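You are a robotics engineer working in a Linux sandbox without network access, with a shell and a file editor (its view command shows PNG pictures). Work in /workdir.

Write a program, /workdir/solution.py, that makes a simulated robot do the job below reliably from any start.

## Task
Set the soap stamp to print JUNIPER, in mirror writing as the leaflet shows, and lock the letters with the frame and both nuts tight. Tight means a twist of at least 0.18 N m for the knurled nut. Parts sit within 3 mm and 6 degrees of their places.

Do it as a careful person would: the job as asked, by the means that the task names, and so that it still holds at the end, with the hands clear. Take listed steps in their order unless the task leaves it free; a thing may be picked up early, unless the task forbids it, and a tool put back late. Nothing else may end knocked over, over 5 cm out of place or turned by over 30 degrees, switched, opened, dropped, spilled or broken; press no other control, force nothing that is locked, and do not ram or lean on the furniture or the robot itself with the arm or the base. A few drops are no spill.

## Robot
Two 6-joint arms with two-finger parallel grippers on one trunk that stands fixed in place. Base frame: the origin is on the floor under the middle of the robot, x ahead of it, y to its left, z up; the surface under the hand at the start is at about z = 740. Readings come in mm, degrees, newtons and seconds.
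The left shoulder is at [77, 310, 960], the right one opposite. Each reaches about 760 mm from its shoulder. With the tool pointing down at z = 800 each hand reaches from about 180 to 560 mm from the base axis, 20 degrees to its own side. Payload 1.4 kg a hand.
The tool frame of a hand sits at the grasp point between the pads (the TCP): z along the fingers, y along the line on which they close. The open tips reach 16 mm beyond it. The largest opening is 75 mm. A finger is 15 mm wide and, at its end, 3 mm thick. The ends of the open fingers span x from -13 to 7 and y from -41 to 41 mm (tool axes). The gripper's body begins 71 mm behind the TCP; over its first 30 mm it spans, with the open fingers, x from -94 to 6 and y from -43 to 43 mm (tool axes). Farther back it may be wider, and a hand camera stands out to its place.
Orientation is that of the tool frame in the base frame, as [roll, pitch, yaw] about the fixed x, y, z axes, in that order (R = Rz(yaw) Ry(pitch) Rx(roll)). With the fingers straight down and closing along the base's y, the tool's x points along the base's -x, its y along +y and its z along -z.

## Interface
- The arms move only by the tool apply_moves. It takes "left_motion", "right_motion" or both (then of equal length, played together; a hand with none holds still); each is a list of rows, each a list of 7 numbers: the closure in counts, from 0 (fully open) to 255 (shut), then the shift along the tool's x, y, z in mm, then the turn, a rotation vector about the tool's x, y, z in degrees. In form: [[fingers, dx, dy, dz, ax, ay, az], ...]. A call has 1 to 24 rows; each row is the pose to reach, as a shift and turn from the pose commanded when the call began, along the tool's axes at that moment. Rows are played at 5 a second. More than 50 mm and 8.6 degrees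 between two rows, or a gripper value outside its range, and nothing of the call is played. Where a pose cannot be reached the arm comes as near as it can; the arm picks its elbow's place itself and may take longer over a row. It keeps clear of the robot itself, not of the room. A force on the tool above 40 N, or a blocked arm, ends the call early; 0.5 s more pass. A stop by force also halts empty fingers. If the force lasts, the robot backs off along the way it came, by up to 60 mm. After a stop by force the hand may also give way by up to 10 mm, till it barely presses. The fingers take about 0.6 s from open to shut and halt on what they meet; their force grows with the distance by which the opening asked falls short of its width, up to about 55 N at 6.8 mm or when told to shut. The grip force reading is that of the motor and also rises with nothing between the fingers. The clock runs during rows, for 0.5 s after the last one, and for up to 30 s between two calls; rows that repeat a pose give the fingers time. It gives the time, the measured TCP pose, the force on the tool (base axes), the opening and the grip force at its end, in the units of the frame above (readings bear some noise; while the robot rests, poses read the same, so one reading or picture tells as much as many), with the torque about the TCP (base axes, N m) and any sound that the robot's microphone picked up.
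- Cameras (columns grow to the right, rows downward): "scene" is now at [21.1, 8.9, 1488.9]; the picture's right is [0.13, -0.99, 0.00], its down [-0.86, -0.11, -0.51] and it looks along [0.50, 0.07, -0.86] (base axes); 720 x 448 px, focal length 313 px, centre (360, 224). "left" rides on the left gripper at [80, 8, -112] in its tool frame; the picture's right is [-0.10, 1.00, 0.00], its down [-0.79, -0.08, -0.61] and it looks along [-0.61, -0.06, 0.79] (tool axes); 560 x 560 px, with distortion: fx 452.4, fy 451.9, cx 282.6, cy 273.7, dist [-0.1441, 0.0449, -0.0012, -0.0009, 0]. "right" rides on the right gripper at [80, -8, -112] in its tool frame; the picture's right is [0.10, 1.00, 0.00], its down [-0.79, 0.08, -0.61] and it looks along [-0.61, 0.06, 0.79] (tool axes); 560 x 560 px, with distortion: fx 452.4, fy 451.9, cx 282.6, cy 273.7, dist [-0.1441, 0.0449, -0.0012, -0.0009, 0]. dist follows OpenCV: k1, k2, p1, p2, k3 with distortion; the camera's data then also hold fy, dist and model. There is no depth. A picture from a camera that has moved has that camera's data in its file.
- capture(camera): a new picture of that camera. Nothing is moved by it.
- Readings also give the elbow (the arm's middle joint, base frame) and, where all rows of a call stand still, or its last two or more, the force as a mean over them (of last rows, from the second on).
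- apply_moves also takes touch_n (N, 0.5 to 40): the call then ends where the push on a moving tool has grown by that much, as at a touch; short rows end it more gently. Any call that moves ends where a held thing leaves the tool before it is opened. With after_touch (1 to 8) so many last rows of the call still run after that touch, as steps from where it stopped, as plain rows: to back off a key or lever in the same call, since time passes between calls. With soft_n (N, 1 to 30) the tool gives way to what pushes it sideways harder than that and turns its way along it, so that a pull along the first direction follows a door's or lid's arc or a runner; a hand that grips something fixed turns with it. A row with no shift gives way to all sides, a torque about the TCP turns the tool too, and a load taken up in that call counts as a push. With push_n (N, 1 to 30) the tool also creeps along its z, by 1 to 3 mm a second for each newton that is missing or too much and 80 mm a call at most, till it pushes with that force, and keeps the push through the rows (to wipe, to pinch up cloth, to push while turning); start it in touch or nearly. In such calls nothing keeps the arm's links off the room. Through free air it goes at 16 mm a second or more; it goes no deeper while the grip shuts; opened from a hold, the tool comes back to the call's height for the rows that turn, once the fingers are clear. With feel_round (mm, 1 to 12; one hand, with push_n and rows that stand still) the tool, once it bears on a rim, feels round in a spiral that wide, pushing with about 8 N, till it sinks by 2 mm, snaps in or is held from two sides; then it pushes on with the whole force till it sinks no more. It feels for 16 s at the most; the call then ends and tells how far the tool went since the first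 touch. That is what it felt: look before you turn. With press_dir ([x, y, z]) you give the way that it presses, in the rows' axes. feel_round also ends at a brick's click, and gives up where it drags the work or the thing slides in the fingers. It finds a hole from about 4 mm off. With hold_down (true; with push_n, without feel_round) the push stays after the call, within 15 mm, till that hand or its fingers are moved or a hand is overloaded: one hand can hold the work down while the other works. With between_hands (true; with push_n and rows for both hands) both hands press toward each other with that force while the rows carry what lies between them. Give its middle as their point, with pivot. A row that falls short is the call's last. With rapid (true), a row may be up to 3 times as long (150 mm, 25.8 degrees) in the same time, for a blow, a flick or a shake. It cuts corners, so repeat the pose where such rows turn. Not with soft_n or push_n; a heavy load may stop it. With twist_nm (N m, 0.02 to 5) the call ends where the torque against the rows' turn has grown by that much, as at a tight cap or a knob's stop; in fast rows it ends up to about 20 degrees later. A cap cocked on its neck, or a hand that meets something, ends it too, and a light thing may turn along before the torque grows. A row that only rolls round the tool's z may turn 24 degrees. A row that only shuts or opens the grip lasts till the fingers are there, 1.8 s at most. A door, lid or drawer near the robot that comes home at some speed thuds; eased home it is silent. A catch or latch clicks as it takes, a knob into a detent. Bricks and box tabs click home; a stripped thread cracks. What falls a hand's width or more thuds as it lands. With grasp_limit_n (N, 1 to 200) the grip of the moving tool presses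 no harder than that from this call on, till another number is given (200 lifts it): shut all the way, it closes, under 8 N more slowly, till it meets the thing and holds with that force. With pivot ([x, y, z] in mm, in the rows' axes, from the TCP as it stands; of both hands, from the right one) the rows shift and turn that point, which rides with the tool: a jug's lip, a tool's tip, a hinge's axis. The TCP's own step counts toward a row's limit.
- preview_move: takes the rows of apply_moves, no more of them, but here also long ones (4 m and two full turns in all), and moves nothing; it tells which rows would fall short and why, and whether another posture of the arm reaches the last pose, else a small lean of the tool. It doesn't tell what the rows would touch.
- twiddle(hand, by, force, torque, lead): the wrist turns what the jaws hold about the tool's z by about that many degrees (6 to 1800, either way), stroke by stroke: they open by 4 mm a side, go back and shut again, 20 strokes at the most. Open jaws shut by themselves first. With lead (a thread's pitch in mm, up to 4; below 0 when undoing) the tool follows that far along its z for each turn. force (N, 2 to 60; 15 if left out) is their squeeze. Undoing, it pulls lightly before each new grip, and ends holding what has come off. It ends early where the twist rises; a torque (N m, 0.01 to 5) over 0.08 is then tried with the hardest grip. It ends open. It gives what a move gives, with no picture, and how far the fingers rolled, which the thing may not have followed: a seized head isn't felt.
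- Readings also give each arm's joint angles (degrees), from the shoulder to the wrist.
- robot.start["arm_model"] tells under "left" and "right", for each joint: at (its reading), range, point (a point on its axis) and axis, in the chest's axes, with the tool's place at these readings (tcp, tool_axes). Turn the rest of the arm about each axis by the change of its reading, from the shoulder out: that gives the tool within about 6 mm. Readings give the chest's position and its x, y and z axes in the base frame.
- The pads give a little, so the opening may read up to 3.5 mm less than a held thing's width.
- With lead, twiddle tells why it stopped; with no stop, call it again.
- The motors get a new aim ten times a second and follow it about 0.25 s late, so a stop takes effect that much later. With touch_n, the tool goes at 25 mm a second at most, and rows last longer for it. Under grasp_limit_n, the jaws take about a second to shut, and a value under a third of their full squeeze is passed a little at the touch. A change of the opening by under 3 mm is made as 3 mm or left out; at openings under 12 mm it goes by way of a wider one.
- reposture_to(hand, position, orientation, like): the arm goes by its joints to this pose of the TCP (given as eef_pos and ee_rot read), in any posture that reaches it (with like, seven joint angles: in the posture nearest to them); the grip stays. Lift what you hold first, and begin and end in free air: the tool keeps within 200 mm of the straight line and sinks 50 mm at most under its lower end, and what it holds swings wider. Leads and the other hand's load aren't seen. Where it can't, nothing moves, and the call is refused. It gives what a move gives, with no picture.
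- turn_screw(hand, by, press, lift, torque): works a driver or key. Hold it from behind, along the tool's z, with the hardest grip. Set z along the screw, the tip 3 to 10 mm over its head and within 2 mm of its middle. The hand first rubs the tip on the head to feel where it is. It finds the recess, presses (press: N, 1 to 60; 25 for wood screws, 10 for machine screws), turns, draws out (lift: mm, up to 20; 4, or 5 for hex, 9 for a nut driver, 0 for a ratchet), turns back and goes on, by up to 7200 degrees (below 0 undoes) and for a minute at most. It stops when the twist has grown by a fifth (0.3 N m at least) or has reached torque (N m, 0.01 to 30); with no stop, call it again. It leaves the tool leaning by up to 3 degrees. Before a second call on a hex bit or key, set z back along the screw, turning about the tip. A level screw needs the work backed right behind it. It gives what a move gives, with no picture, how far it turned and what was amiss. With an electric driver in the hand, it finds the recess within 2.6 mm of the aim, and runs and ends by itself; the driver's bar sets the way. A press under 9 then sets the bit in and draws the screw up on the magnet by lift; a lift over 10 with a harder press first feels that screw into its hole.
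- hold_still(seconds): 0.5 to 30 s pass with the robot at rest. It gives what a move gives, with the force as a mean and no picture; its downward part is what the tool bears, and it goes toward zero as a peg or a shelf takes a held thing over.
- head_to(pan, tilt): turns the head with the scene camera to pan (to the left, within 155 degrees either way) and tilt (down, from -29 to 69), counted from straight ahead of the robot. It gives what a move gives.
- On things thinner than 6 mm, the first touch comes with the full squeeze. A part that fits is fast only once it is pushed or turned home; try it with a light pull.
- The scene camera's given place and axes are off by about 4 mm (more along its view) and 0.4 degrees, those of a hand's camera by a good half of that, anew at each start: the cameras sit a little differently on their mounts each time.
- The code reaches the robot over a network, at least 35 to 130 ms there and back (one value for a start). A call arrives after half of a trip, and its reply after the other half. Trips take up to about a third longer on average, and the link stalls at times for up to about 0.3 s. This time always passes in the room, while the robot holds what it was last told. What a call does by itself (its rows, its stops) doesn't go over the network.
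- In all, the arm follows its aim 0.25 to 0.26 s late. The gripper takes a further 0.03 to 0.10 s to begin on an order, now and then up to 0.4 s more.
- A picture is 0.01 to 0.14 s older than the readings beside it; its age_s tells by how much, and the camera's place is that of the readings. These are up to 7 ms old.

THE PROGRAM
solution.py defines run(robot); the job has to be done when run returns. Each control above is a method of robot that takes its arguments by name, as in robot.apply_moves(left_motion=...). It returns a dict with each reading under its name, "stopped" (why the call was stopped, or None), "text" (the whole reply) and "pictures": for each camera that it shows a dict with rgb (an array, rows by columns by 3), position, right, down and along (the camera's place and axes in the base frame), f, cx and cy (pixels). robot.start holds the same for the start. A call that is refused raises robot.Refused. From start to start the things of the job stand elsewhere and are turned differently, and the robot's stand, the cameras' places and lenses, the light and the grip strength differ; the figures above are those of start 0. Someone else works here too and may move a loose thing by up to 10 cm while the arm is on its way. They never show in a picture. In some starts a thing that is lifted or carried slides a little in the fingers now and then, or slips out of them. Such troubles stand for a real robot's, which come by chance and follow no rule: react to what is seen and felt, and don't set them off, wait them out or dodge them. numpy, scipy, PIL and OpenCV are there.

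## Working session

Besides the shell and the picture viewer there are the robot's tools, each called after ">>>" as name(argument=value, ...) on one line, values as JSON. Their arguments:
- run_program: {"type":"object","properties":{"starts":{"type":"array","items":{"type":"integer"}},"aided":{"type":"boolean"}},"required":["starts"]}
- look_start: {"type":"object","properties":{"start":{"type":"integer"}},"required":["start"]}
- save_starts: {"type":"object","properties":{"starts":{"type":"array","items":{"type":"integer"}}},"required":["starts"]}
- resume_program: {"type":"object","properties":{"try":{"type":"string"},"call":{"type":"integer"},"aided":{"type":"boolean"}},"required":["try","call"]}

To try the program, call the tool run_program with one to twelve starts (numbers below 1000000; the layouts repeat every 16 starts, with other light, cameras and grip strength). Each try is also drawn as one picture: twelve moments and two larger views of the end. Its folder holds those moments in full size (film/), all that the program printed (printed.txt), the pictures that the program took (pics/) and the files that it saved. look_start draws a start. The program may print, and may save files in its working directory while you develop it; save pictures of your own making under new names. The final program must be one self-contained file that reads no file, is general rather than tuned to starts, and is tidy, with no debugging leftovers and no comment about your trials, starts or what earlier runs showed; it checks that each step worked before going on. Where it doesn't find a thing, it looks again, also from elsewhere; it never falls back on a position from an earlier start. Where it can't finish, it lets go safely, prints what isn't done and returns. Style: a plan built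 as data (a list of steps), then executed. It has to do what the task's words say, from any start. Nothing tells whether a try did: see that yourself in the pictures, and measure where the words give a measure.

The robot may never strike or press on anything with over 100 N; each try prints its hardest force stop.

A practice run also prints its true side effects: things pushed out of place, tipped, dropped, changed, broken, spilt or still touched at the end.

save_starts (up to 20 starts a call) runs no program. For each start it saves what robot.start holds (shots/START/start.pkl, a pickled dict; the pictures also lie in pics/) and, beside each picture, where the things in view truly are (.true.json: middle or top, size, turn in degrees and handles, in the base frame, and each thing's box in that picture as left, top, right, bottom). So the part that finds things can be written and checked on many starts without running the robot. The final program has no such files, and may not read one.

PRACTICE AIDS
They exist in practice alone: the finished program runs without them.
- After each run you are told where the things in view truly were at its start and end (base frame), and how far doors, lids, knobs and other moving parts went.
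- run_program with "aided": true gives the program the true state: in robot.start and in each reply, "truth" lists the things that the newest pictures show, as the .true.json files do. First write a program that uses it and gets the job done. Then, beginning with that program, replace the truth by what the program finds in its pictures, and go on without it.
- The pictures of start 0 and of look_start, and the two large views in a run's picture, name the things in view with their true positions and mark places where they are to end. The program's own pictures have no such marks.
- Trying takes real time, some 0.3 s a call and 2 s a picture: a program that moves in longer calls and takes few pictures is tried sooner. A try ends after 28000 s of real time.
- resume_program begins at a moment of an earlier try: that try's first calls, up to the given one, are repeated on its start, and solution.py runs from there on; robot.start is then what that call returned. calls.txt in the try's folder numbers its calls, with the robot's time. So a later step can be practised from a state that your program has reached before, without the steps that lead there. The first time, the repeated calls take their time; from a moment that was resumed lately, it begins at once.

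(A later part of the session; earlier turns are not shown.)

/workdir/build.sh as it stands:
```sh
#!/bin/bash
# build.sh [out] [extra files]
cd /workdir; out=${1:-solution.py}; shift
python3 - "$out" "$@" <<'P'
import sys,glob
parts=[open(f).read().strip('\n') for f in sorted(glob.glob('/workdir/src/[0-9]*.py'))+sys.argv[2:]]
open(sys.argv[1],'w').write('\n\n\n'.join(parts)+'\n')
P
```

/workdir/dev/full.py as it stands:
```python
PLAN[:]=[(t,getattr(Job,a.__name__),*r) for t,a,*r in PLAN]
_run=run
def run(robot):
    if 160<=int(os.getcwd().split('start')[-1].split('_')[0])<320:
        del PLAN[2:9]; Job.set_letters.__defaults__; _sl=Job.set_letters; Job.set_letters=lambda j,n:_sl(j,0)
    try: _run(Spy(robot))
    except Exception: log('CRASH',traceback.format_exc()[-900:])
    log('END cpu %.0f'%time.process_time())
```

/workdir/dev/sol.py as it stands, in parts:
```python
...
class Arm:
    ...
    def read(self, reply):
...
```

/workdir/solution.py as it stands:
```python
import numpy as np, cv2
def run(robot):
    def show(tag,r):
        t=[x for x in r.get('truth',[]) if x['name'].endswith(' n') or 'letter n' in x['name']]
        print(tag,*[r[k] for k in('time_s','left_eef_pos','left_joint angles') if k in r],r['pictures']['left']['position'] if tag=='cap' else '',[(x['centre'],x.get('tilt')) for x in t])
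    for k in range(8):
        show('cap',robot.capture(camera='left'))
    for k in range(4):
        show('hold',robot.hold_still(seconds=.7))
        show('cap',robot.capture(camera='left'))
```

```bash
cd /workdir && cp -r src src_ctx7 && ./build.sh solution.py dev/dbg.py dev/full.py && python3 -c "import ast;ast.parse(open('solution.py').read())" && cat dev/dbg.py && cat dev/l.sh
```

```text
import pickle, time, os, traceback
cv2.setNumThreads(1)
np.set_printoptions(suppress=True,precision=1,linewidth=190)
LOGF=open('log.txt','w'); STATE={'n':0,'calls':0}
import builtins
def print(*a): log('PRINT',*a); a[0][:3] in('Not','The') and builtins.print(*a)
def log(*a): builtins.print(f"[{STATE['calls']} {STATE.get('t',0):.0f}s]",*a,file=LOGF,flush=True)
class Spy:
    def __init__(s,r): s.r=r; s.start=r.start; s.Refused=r.Refused
    def __getattr__(s,n):
        f=getattr(s.r,n)
        def g(**k):
            x=f(**k); STATE['calls']+=1; STATE['t']=x.get('time_s',STATE.get('t',0)); STATE['last']=x
            if 'truth' in x and n=='capture': STATE['truth']=x['truth']
            extra={a:b for a,b in x.items() if a not in s.start and a not in('truth','stopped','text')}
            if x.get('stopped') or (extra and n!='capture' and any('mean' not in e and 'allow' not in e for e in extra)): log('  ',n,x.get('stopped'),{a:b for a,b in extra.items() if 'mean' not in a and 'allow' not in a})
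            return x
        return g
def overlay(v,items,name):
    im=cv2.resize(v.rgb[:500,:,::-1],None,fx=2,fy=2,interpolation=cv2.INTER_CUBIC)
    for sh,T in items:
        P=sh.outline(origin(inv(T)@v.pose)[None])[0]
        for a,b in zip(v.project(act(T,P[:,:3]-P[:,3:]*.2))*2+.5,v.project(act(T,P[:,:3]+P[:,3:]*.2))*2+.5):
            cv2.line(im,tuple((a*16).clip(-1e5,1e5).astype(int)),tuple((b*16).clip(-1e5,1e5).astype(int)),(0,255,0),1,cv2.LINE_AA,4)
    cv2.imwrite(name,im,[cv2.IMWRITE_JPEG_QUALITY,88])
SHN={LETTER:'letter',NUT:'nut',FRAME:'frame',BOARD:'board',HOLDER:'holder'}
def show(job,v):
    w=job.world; overlay(v,[(BOARD,w.board),(HOLDER,w.holder)]+[(t.shape,t.pose) for t in w.things],f"v{v.call:04d}.jpg")
def snap(job):
    w=job.world
    return dict(mean=w.calibration.mean.copy(),spread=w.calibration.spread.copy(),things=[(SHN[t.shape],t.pose,t.score,t.evidence,SHN[t.base]) for t in w.things],
        arms={s:(a.motors,a.slack,a.width,a.closure,a.aim,w.things.index(a.load) if a.load in w.things else None,a.held) for s,a in job.arms.items()},truth=STATE.get('truth'),row=[w.things.index(t) for t in getattr(job,'row',[])],nuts={e:w.things.index(t) for e,t in getattr(job,'nuts',{}).items()})
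def truth(key):
    T=STATE.get('truth',[]); return [(t['name'][:8],t['centre'],t.get('yaw'),t.get('tilt')) for t in T if any(k in t['name'] for k in key.split(','))]
def name(t): return ALPHABET[t.evidence.max(1).argmax()] if t.shape is LETTER else SHN[t.shape]
def true_of(t):
    T=[x for x in STATE.get('truth',[]) if SHN[t.shape] in x['name']]
    if not T: return ''
    x=min(T,key=lambda x:norm(x['centre']-t.centre)); return f"true:{x['name'][7]} d{t.centre-x['centre']} z{x['centre'][2]:.0f} yaw{x.get('yaw')} tilt{x.get('tilt')}"
def wrap(cls,n,before=None,after=None):
    f=getattr(cls,n)
    def g(*a,**k):
        s=before(*a,**k) if before else None
        r=f(*a,**k)
        if after: after(s,r,*a,**k)
        return r
    setattr(cls,n,g)
def rel(t): return untwist(inv(STATE['job'].world.holder)@t.pose)
wrap(Lookout,'__init__',lambda s,r:STATE.update(job=s))
def _b(job,pic,side,q,width):
    if 'call' not in pic: pic['call']=STATE['calls']
    pickle.dump(dict(snap(job),shot=(dict(pic,rgb=None),side,q,width)),open(f"s{pic['call']:04d}.pkl",'wb'))
def _a(s,v,job,pic,side,q,width):
    v.call=pic['call']; show(job,v); L=[(round(float(m.edges),2),round(float(m.shown),2)) for m in v.landmarks.values()]
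    if STATE['calls']<40 or any(e<.55 and s>.15 for e,s in L): log('  look',v.call,side,L,job.calibration.mean[58:64])
wrap(Lookout,'place_picture',_b,_a)
def _a(s,r,w,v,held=None):
    show(STATE['job'],v)
    for t in s:
        if t not in w.things: log('  lost',name(t),t.centre)
    for t in w.things:
        if t not in s: log('  new',name(t),t.centre,'tilt %.0f score %.0f'%(tilt_of(t.pose),t.score))
wrap(World,'notice',lambda w,*a:list(w.things),_a)
wrap(Handler,'pick',lambda j,t,m:log('pick',name(t),t.centre,'tilt %.0f'%tilt_of(t.pose),m.side,'blind %.1f'%blindness(t.pose@m.grasp),act(m.grasp,PINCH),m.width,'lean %.0f'%(180-tilt_of(t.pose@m.grasp)),'direct' if m.stopover is None else untwist(m.stopover)),
     lambda s,r,j,t,m:log('  picked' if r else '  PICK FAILED',j.arms[m.side].width))
def _a(s,v,j,arm): show(j,j.view); log('  in hand %.2f'%STATE['m'].edges,rel(arm.load),'slip',untwist(about(-PINCH,arm.held@inv(s)))[[0,2,4]],true_of(arm.load))
wrap(Handler,'look_at_load',lambda j,arm:arm.held,_a)
wrap(Handler,'set_down',lambda j,arm,w:arm.load,lambda t,r,j,arm,w:log('  set down',t.centre,'tilt %.0f'%tilt_of(t.pose),t in j.world.things,true_of(t)))
def _a(s,r,arm,*a,**k):
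    if arm.load and abs(rel(arm.load)[1])<15 and rel(arm.load)[2]<48: log('     ',rel(arm.load))
wrap(Arm,'send',None,_a)
def _a(s,r,j,i): log('SET',WORD[i],rel(j.row[i])[:1],[x[1] for x in truth('holder')],true_row(),'cpu %.0f'%time.process_time())
def true_row():
    T={t['name']:t for t in STATE.get('truth',[])}; h=T.get('type holder')
    if not h: return ''
    H=inv(shift(*h['centre'][:2],740)@turn('z',h['yaw']))
    return ' '.join('%s%s/%s'%(t['name'][7:9].strip(),act(H,t['centre']).round().astype(int),t.get('tilt')) for t in STATE['truth'] if any(k in t['name'] for k in('letter','nut','frame')) and (abs(act(H,t['centre'])[:2])<(85,28)).all())
wrap(Job,'add_letter',None,_a)
wrap(Job,'nut_offset',None,lambda s,r,j,n:(show(j,j.view),log('  nut offset %.1f'%r,true_of(n))))
wrap(Job,'run_down',None,lambda s,r,j,e:log('RUN DOWN',e,truth('holder')))
wrap(Job,'tighten',lambda j,e,t:STATE.update(tw=[]),lambda s,r,j,e,t:log('TIGHT',e,len(STATE['tw']),' '.join('%d'%round(100*x) for x in STATE.pop('tw')[-24:-1])))
wrap(Arm,'send',None,lambda s,r,arm,*a,**k:'tw' in STATE and arm.closure==255 and STATE['tw'].append(arm.moment[2]))
wrap(Job,'put_on_frame',None,lambda s,r,j:log('FRAMED',truth('holder'),true_row()))
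wrap(Job,'look_at_holder',None,lambda s,r,j:log('  holder look',untwist(j.world.holder)[[0,1,5]],truth('holder,board')))
_go=glyph_offset; _ie=ink_evidence; _sh=sight_in_hand
def ink_evidence(*a): STATE['e']=_ie(*a); return STATE['e']
def glyph_offset(v,T,c):
    r=_go(v,T,c); e=STATE['e'].max(2); own=e[ALPHABET.index(c),0]; e[ALPHABET.index(c),0 if c not in 'NI' else slice(None)]=0
    log('   glyph',c,*r,'%.2f/%.2f'%(own,e.max())); return r
def sight_in_hand(*a): STATE['m']=_sh(*a); return STATE['m']
wrap(Setback,'__init__',lambda s,*a:log('SETBACK',*a))
def restore(robot,path):
    d=pickle.load(open('/workdir/runs/'+path,'rb')); job=Job(robot); w=job.world; S={v:k for k,v in SHN.items()}
    w.calibration.mean,w.calibration.spread=d['mean'],d['spread']; w.things+=[Thing(S[a],b,c,e,S[f]) for a,b,c,e,f in d['things']]
    for s,(m,sl,wd,cl,aim,ld,held) in d['arms'].items():
        a=job.arms[s]; a.slack,a.closure,a.aim,a.held=sl,cl,aim,held; a.load=None if ld is None else w.things[ld]
    job.row=[w.things[k] for k in d['row']]; job.nuts={e:w.things[k] for e,k in d['nuts'].items()}
    return job
#!/bin/bash
# l.sh RUN START from to
awk -v a=$3 -v b=$4 '{n=substr($1,2)+0} n>=a&&n<=b' /workdir/runs/$1_start$2/log.txt | grep -v "${5:- new \| look }" | sed 's/  */ /g; s/\[ /[/g; s/^\[\([0-9]*\) [0-9]*s\]/\1/' | cut -c1-150
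```

```bash
cd /workdir && cat src/40_calibration.py src/60_motion.py
```

```text
# ------------------------------------------------------------------------------------------------- calibration

def fingertips(width):
    """The outline of both fingers as the hand camera sees it, in the tool's frame."""
    shape = Shape(1.5, 10)
    for s in (-1, 1):
        for a, b in itertools.pairwise(FINGER_OUTLINE):
            shape.line(*[(x, s * (width / 2 + y), z) for x, y, z in (a, b)])
    return shape


class Calibration:
    """A Kalman filter over the errors of both arms and all cameras, and the places of the landmarks.

    These are the board, the holder and, once it lies on the holder, the frame.
    """

    JOINTS, DRIFT, LEAN, SAG, STRETCH, MOUNT, PLAY = (slice(*ends) for ends in
                                                      itertools.pairwise([0, 6, 9, 11, 12, 14, 20, 26]))
    ARM_SPREAD = np.array([1.2, 1.2, 1.2, 3.5, 1.6, 2.5, 4, 5, 4, .4, .4, .1, 1, 1,
                           1.5, 1.5, 3, .2, .2, .2, .06, .05, .05, .08, .06, .06])
    PARTS = {'left': np.arange(26), 'right': np.arange(26, 52), 'scene': np.arange(52, 58),
             BOARD: np.arange(58, 61), HOLDER: np.arange(61, 64), FRAMED_HOLDER: np.arange(61, 64),
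             FRAME: np.arange(61, 67)}

    def __init__(self):
        self.mean = np.zeros(67)
        self.prior = np.diag(np.square(np.r_[self.ARM_SPREAD, self.ARM_SPREAD, (3, 3, 6, .3, .3, .3),
                                             (3, 3, .5), (3, 3, 1), (.7, .7, .4)]))
        self.spread = self.prior.copy()
        for side in SIDES:
            self.mean[self.PARTS[side][self.LEAN][1]] = -.4

    def drift(self, errors):
        """The shift of the hand that goes with the wrist's error, which turns it about the fingertips."""
        return errors[self.DRIFT] + (4 * errors[3], 0, 0)

    def offsets(self, side, q, errors=None):
        """How far the links are off these joint readings."""
        e = self.mean[self.PARTS[side]] if errors is None else errors
        here, drifted = joint_angles(side, pose(place=np.outer([0, .01], self.drift(e))) @ tool_pose(side, q))
        sag = (.9 + e[self.SAG][0]) * math.sin(math.radians(q[1] + q[2] + q[3]))
        return e[self.JOINTS] + e[self.PLAY] + 100 * (drifted - here) + (0, 0, 0, sag, 0, 0)

    def lean(self, side, errors):
        return about(shoulder(side), twist(np.r_[0, 0, 0, errors[self.LEAN], 0]))

    def arm_pose(self, side, q, errors=None):
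        """Where the tool truly is at these joint readings."""
        e = self.mean[self.PARTS[side]] if errors is None else errors
        return self.lean(side, e) @ tool_pose(side, q + self.offsets(side, q, e), e[self.STRETCH])

    def rough_angles(self, side, T):
        e = self.mean[self.PARTS[side]]
        return joint_angles(side, inv(self.lean(side, e) @ shift(*self.drift(e))) @ T) - e[self.JOINTS]

    def angles(self, side, T):
        """The joint readings at which the tool truly is at T, or None if that is too far."""
        q, wanted = self.rough_angles(side, T), joint_angles(side, T)
        for _ in range(15):
            if not (q[2] > JOINT_LOW[2] + 2 and wanted[2] > JOINT_LOW[2]):
                break
            miss = wanted - joint_angles(side, self.arm_pose(side, q))
            q = q + miss
            if abs(miss).max() < .05:
                return q
        return None

    def strain(self, side, T):
        """What it costs to have the tool at T: nothing in mid range, more near the joints' limits, infinity beyond."""
        e = self.mean[self.PARTS[side]]
        links = joint_angles(side, shift(2 * max(0, -self.drift(e)[0])) @ T)
        margin = np.minimum(links - JOINT_LOW - e[self.JOINTS].clip(0), JOINT_HIGH - links - (-e[self.JOINTS]).clip(0))
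        cost = 4 * (np.maximum(0, 1 - margin / (12, 12, 30, 12, 12, 12)) ** 2).sum(-1)
        return np.where((margin > 3).all(-1), cost, np.inf)

    def mount(self, side, errors):
        return CAMERA_MOUNT[side] @ twist(errors[self.MOUNT])

    def camera_pose(self, camera, stated, errors=None):
        e = self.mean[self.PARTS[camera]] if errors is None else errors
        if camera == 'scene':
            return stated @ twist(e)
        return self.arm_pose(camera, stated, e) @ self.mount(camera, e)

    def landmark(self, shape, values=None):
        values = self.mean[self.PARTS[shape]] if values is None else values
        T = np.eye(4)
        for (x, y, yaw), z in zip(values.reshape(-1, 3), (TABLE_Z, FRAME_SEAT)):
            T = T @ shift(x, y, z) @ turn('z', yaw)
        return T

    def set_landmark(self, shape, T):
        self.mean[self.PARTS[shape]] = T[0, 3], T[1, 3], math.degrees(math.atan2(T[1, 0], T[0, 0]))
        self.loosen(shape, 10, 5)

    def loosen(self, shape, mm, degrees):
        index = self.PARTS[shape]
        self.spread[index, index] += np.square([mm, mm, degrees])

    def doubt(self, share):
        """Gives back a share of the first uncertainty, so that an early misfit can be outweighed."""
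        self.spread += share * self.prior

    def fade(self, index, share):
        """Keeps only that share of what is known of these numbers."""
        kept = np.ones(len(self.mean))
        kept[index] = share
        self.mean = self.mean * kept
        self.spread = self.spread * np.outer(kept, kept) + self.prior * (1 - kept ** 2)

    def travelled(self, side, angles):
        """The play in a joint is known only near the angle at which it was last seen."""
        self.fade(self.PARTS[side][self.PLAY], np.exp(-abs(angles) / 15 - .1))

    def accept(self, index, mean, spread):
        before = self.spread[np.ix_(index, index)]
        gain = self.spread[:, index] @ inv(before)
        self.mean = self.mean + gain @ (mean - self.mean[index])
        self.spread = self.spread - gain @ (before - spread) @ gain.T

    def see_fingers(self, view, side, width):
        index, shape = self.PARTS[side], fingertips(width)

        def place(x):
            return inv(self.mount(side, x))

        seen = place(self.mean[index])
        depths = np.outer(np.arange(-8, 9, 1), unit(act(seen, shape.middle)))
        hint = search(view, view.free, shape, pose(place=depths) @ seen, 8)[0]
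        x, spread = fit(view, view.free, shape, place, self.mean[index], self.spread[np.ix_(index, index)],
                        [2, 1.5, 1, 1], hint)
        match = judge(view, view.free, shape, view.pose @ place(x))
        if match.edges > .55:
            self.accept(index, x, spread)
        return match

    def see_landmark(self, view, free, camera, stated, shape):
        """Corrects the estimate by a landmark's edges, if they are where they can be."""
        index, count = np.r_[self.PARTS[camera], self.PARTS[shape]], len(self.PARTS[camera])
        view.pose = self.camera_pose(camera, stated)
        mean, spread = self.mean[index], self.spread[np.ix_(index, index)]

        def place(x):
            return inv(self.camera_pose(camera, stated, x[:count])) @ self.landmark(shape, x[count:])

        seen = place(mean)
        match = judge(view, free, shape, view.pose @ seen)
        if match.shown < .06:
            return match
        wide = 2 * spread + np.diag(np.r_[np.zeros(len(mean) - 3), 1, 1, .1])
        draws = np.random.default_rng(0).multivariate_normal(mean, wide, 60, check_valid='ignore')
        guesses = np.array([seen] + [place(x) for x in draws])
        anchor = shape.edges[sample(free, view.pixels(act(seen, shape.edges[:, :3]))) > 0, :3].mean(0)
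        ray, strays = unit(act(seen, anchor)), act(guesses, anchor) - act(seen, anchor)
        strays -= np.outer(strays @ ray, ray)
        reach = min(45, 2 + norm(strays, axis=1).max())
        results = []
        for hint in search(view, free, shape, pose(place=-strays) @ guesses, reach, 1 + int(reach / 8), anchor):
            x, _ = fit(view, free, shape, place, mean, wide, [6, 6, 4, 4, 3, 2, 1.5], hint)
            x, known = fit(view, free, shape, place, mean, spread, [1.9, 1.5, 1.2, 1], place(x))
            results.append((judge(view, free, shape, view.pose @ place(x)), x, known))
        match, x, known = max(results, key=lambda result: result[0].score)
        if match.edges > (.6 if shape is BOARD else .45) and match.score > 40:
            self.accept(index, x, known)
        return match

    def see_landmarks(self, view, free, camera, stated, shapes):
        """A landmark that is misread would hide the next one, so they are tried in both orders."""
        before, outcomes = (self.mean, self.spread), []
        for order in (shapes, shapes[::-1]):
            self.mean, self.spread = before
            for shape in order:
                self.see_landmark(view, free, camera, stated, shape)
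            view.pose = self.camera_pose(camera, stated)
            matches = {shape: judge(view, free, shape, self.landmark(shape)) for shape in shapes}
            outcomes.append((sum(match.score for match in matches.values()), matches, view.pose, self.mean, self.spread))
        _, matches, view.pose, self.mean, self.spread = max(outcomes, key=lambda outcome: outcome[0])
        return matches
# ------------------------------------------------------------------------------------------------------ motion

class Setback(Exception):
    """A step went wrong in a way that a fresh look and another attempt may mend."""


USUAL_LAG = np.array([.25, .88, .38, .45, .45, .42])
BACKLASH = np.array([.15, .05, .02, .07, .055, .03])
DROOP = np.array([0, .18, .03, 0, 0, 0])
STIFFNESS = np.radians([80, 80, 80, 10, 10, 10])
PARKED = np.array([-35., 5, 100, 70, 90, -20])
FULL_WIDTH, FULL_GRIP = 75.0, 200
WEIGHT = {LETTER: .4, NUT: .4, FRAME: .8}


class Arm:
    """One soft arm. Friction and weight keep each joint off its aim, so every aim is set ahead by what they take.

    `q` holds the links' angles, `load` the held thing and `held` its pose in the tool's frame.
    """

    def __init__(self, robot, side, calibration):
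        self.robot, self.side, self.calibration = robot, side, calibration
        self.motors, self.slack, self.closure = PARKED, np.zeros(6), 0.0
        self.load = self.held = self.aim = None
        self.read(robot.start)

    @property
    def q(self):
        return self.motors - self.slack * BACKLASH

    @property
    def tool(self):
        return self.calibration.arm_pose(self.side, self.q)

    def angles(self, T):
        """The angles for the pose T or, if that is too far, for one a little nearer to the shoulder."""
        inward = unit((shoulder(self.side) - origin(T)) * (1, 1, 0))
        for way in range(0, 40, 2):
            q = self.calibration.angles(self.side, shift(*way * inward) @ T)
            if q is not None:
                return q
        raise Setback('the way is out of reach')

    def read(self, reply):
        rotation = Rotation.from_euler('xyz', reply[f'{self.side}_ee_rot'], degrees=True).as_matrix()
        motors = joint_angles(self.side, pose(rotation, reply[f'{self.side}_eef_pos']))
        if np.isnan(motors).any():
            motors = np.delete(reply[f'{self.side}_joint angles'], 2)
        self.calibration.travelled(self.side, motors - self.motors)
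        self.slack = np.clip(self.slack + (motors - self.motors) / BACKLASH, -1, 1)
        self.motors, self.width, self.moment = motors, reply[f'{self.side}_width'], reply[f'{self.side}_moment']
        self.update_load()

    def update_load(self):
        if self.load:
            self.load.pose = self.tool @ self.held

    def reposture(self, q):
        """Goes to these angles by the joints; after that the aim is known exactly."""
        T = tool_pose(self.side, q)
        orientation = Rotation.from_matrix(T[:3, :3]).as_euler('xyz', degrees=True)
        self.read(self.robot.reposture_to(hand=self.side, position=origin(T).tolist(), orientation=orientation.tolist(),
                                          like=np.insert(q, 2, 0).tolist()))
        self.aim = q

    def send(self, moves, **options):
        """One call with these shifts and turns; gives why it ended early, which leaves the aim unknown."""
        rows = [[self.closure] + list(map(float, move)) for move in moves]
        reply = self.robot.apply_moves(**{f'{self.side}_motion': rows}, **options)
        self.read(reply)
        stop = reply['stopped'] or next((key for key in reply if 'out of reach' in key), None)
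        if stop:
            self.aim = None
        return stop

    def play(self, aims):
        """Plays joint aims, one a row, with more rows between those that lie too far apart.

        The links' offsets change much near full stretch and settle slowly, so they too limit the length of a row.
        """
        if self.aim is None:
            self.reposture(self.motors)
        path = [self.aim]
        for aim in aims:
            step = untwist(inv(tool_pose(self.side, path[-1])) @ tool_pose(self.side, aim))
            settling = abs(self.calibration.offsets(self.side, aim) - self.calibration.offsets(self.side, path[-1])).max()
            count = 1 + int(max(norm(step[:3]) / 42, norm(step[3:]) / 8.3, abs(aim - path[-1]).max() / 11, settling / .9))
            path += list(np.linspace(path[-1], aim, count + 1)[1:])
        for first in range(1, len(path), 24):
            part, back = path[first:first + 24], inv(tool_pose(self.side, self.aim))
            stop = self.send([untwist(back @ tool_pose(self.side, aim)) for aim in part])
            if stop:
                raise Setback(f'the {self.side} arm stopped: {stop}')
            self.aim = part[-1]

    def effort(self, force):
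        """How far the aims must lie beyond the joints to bear the load and exert this force (N)."""
        force = np.add(force, (0, 0, WEIGHT[self.load.shape] if self.load else 0))
        pinch = act(tool_pose(self.side, self.q), PINCH)
        return np.degrees(force / 1000 @ jacobian(self.side, self.q, pinch)) / STIFFNESS - DROOP

    def follow(self, path, force=(0, 0, 0)):
        """Moves through joint angles, one set a row, pressing with `force` on the way."""
        steps, leads = np.diff([self.q] + list(path), axis=0), [self.slack]
        for step in steps:
            leads.append(np.clip(leads[-1] + step / .05, -1, 1))
        self.play(path + np.array(leads[1:]) * (USUAL_LAG + BACKLASH) + self.effort(force))
        self.slack = np.where(abs(steps).sum(0) > abs(steps.sum(0)) + .2, leads[-1], self.slack)
        self.update_load()

    def press(self, force=(0, 0, 0), rows=3):
        """Bears on what the tool touches; with no arguments it relaxes."""
        aim = self.motors + self.effort(force)
        self.play(np.linspace(self.motors if self.aim is None else self.aim, aim, rows + 1)[1:])

    def line(self, poses, step):
        """Joint angles along straight lines from pose to pose, `step` mm apart."""
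        path = []
        for start, end in itertools.pairwise(poses):
            change = untwist(inv(start) @ end)
            count = 1 + int(max(norm(change[:3]), norm(change[3:])) / step)
            path += [self.angles(start @ twist(change * k / count)) for k in range(1, count + 1)]
        return path

    def glide(self, goal, step=2.5, force=(0, 0, 0)):
        self.follow(self.line([self.tool, goal], step), force)

    def carry(self, goal, step=2.5, force=(0, 0, 0)):
        """Takes the held thing straight to a pose."""
        self.glide(goal @ inv(self.held), step, force)

    def shove(self, goal, forces):
        """Glides to a pose against friction, with each of these forces in turn till it gets there."""
        way = unit(origin(goal - self.tool) * (1, 1, 0))
        for force in forces:
            self.glide(goal, 1.5, force * way)
            if origin(goal - self.tool) @ way < 1:
                break

    def set_fingers(self, width, grip=FULL_GRIP):
        closure = float(np.clip(255 * (1 - width / FULL_WIDTH), 0, 255))
        if closure != self.closure:
            self.closure = closure
            self.send([np.zeros(6)], grasp_limit_n=grip)
```

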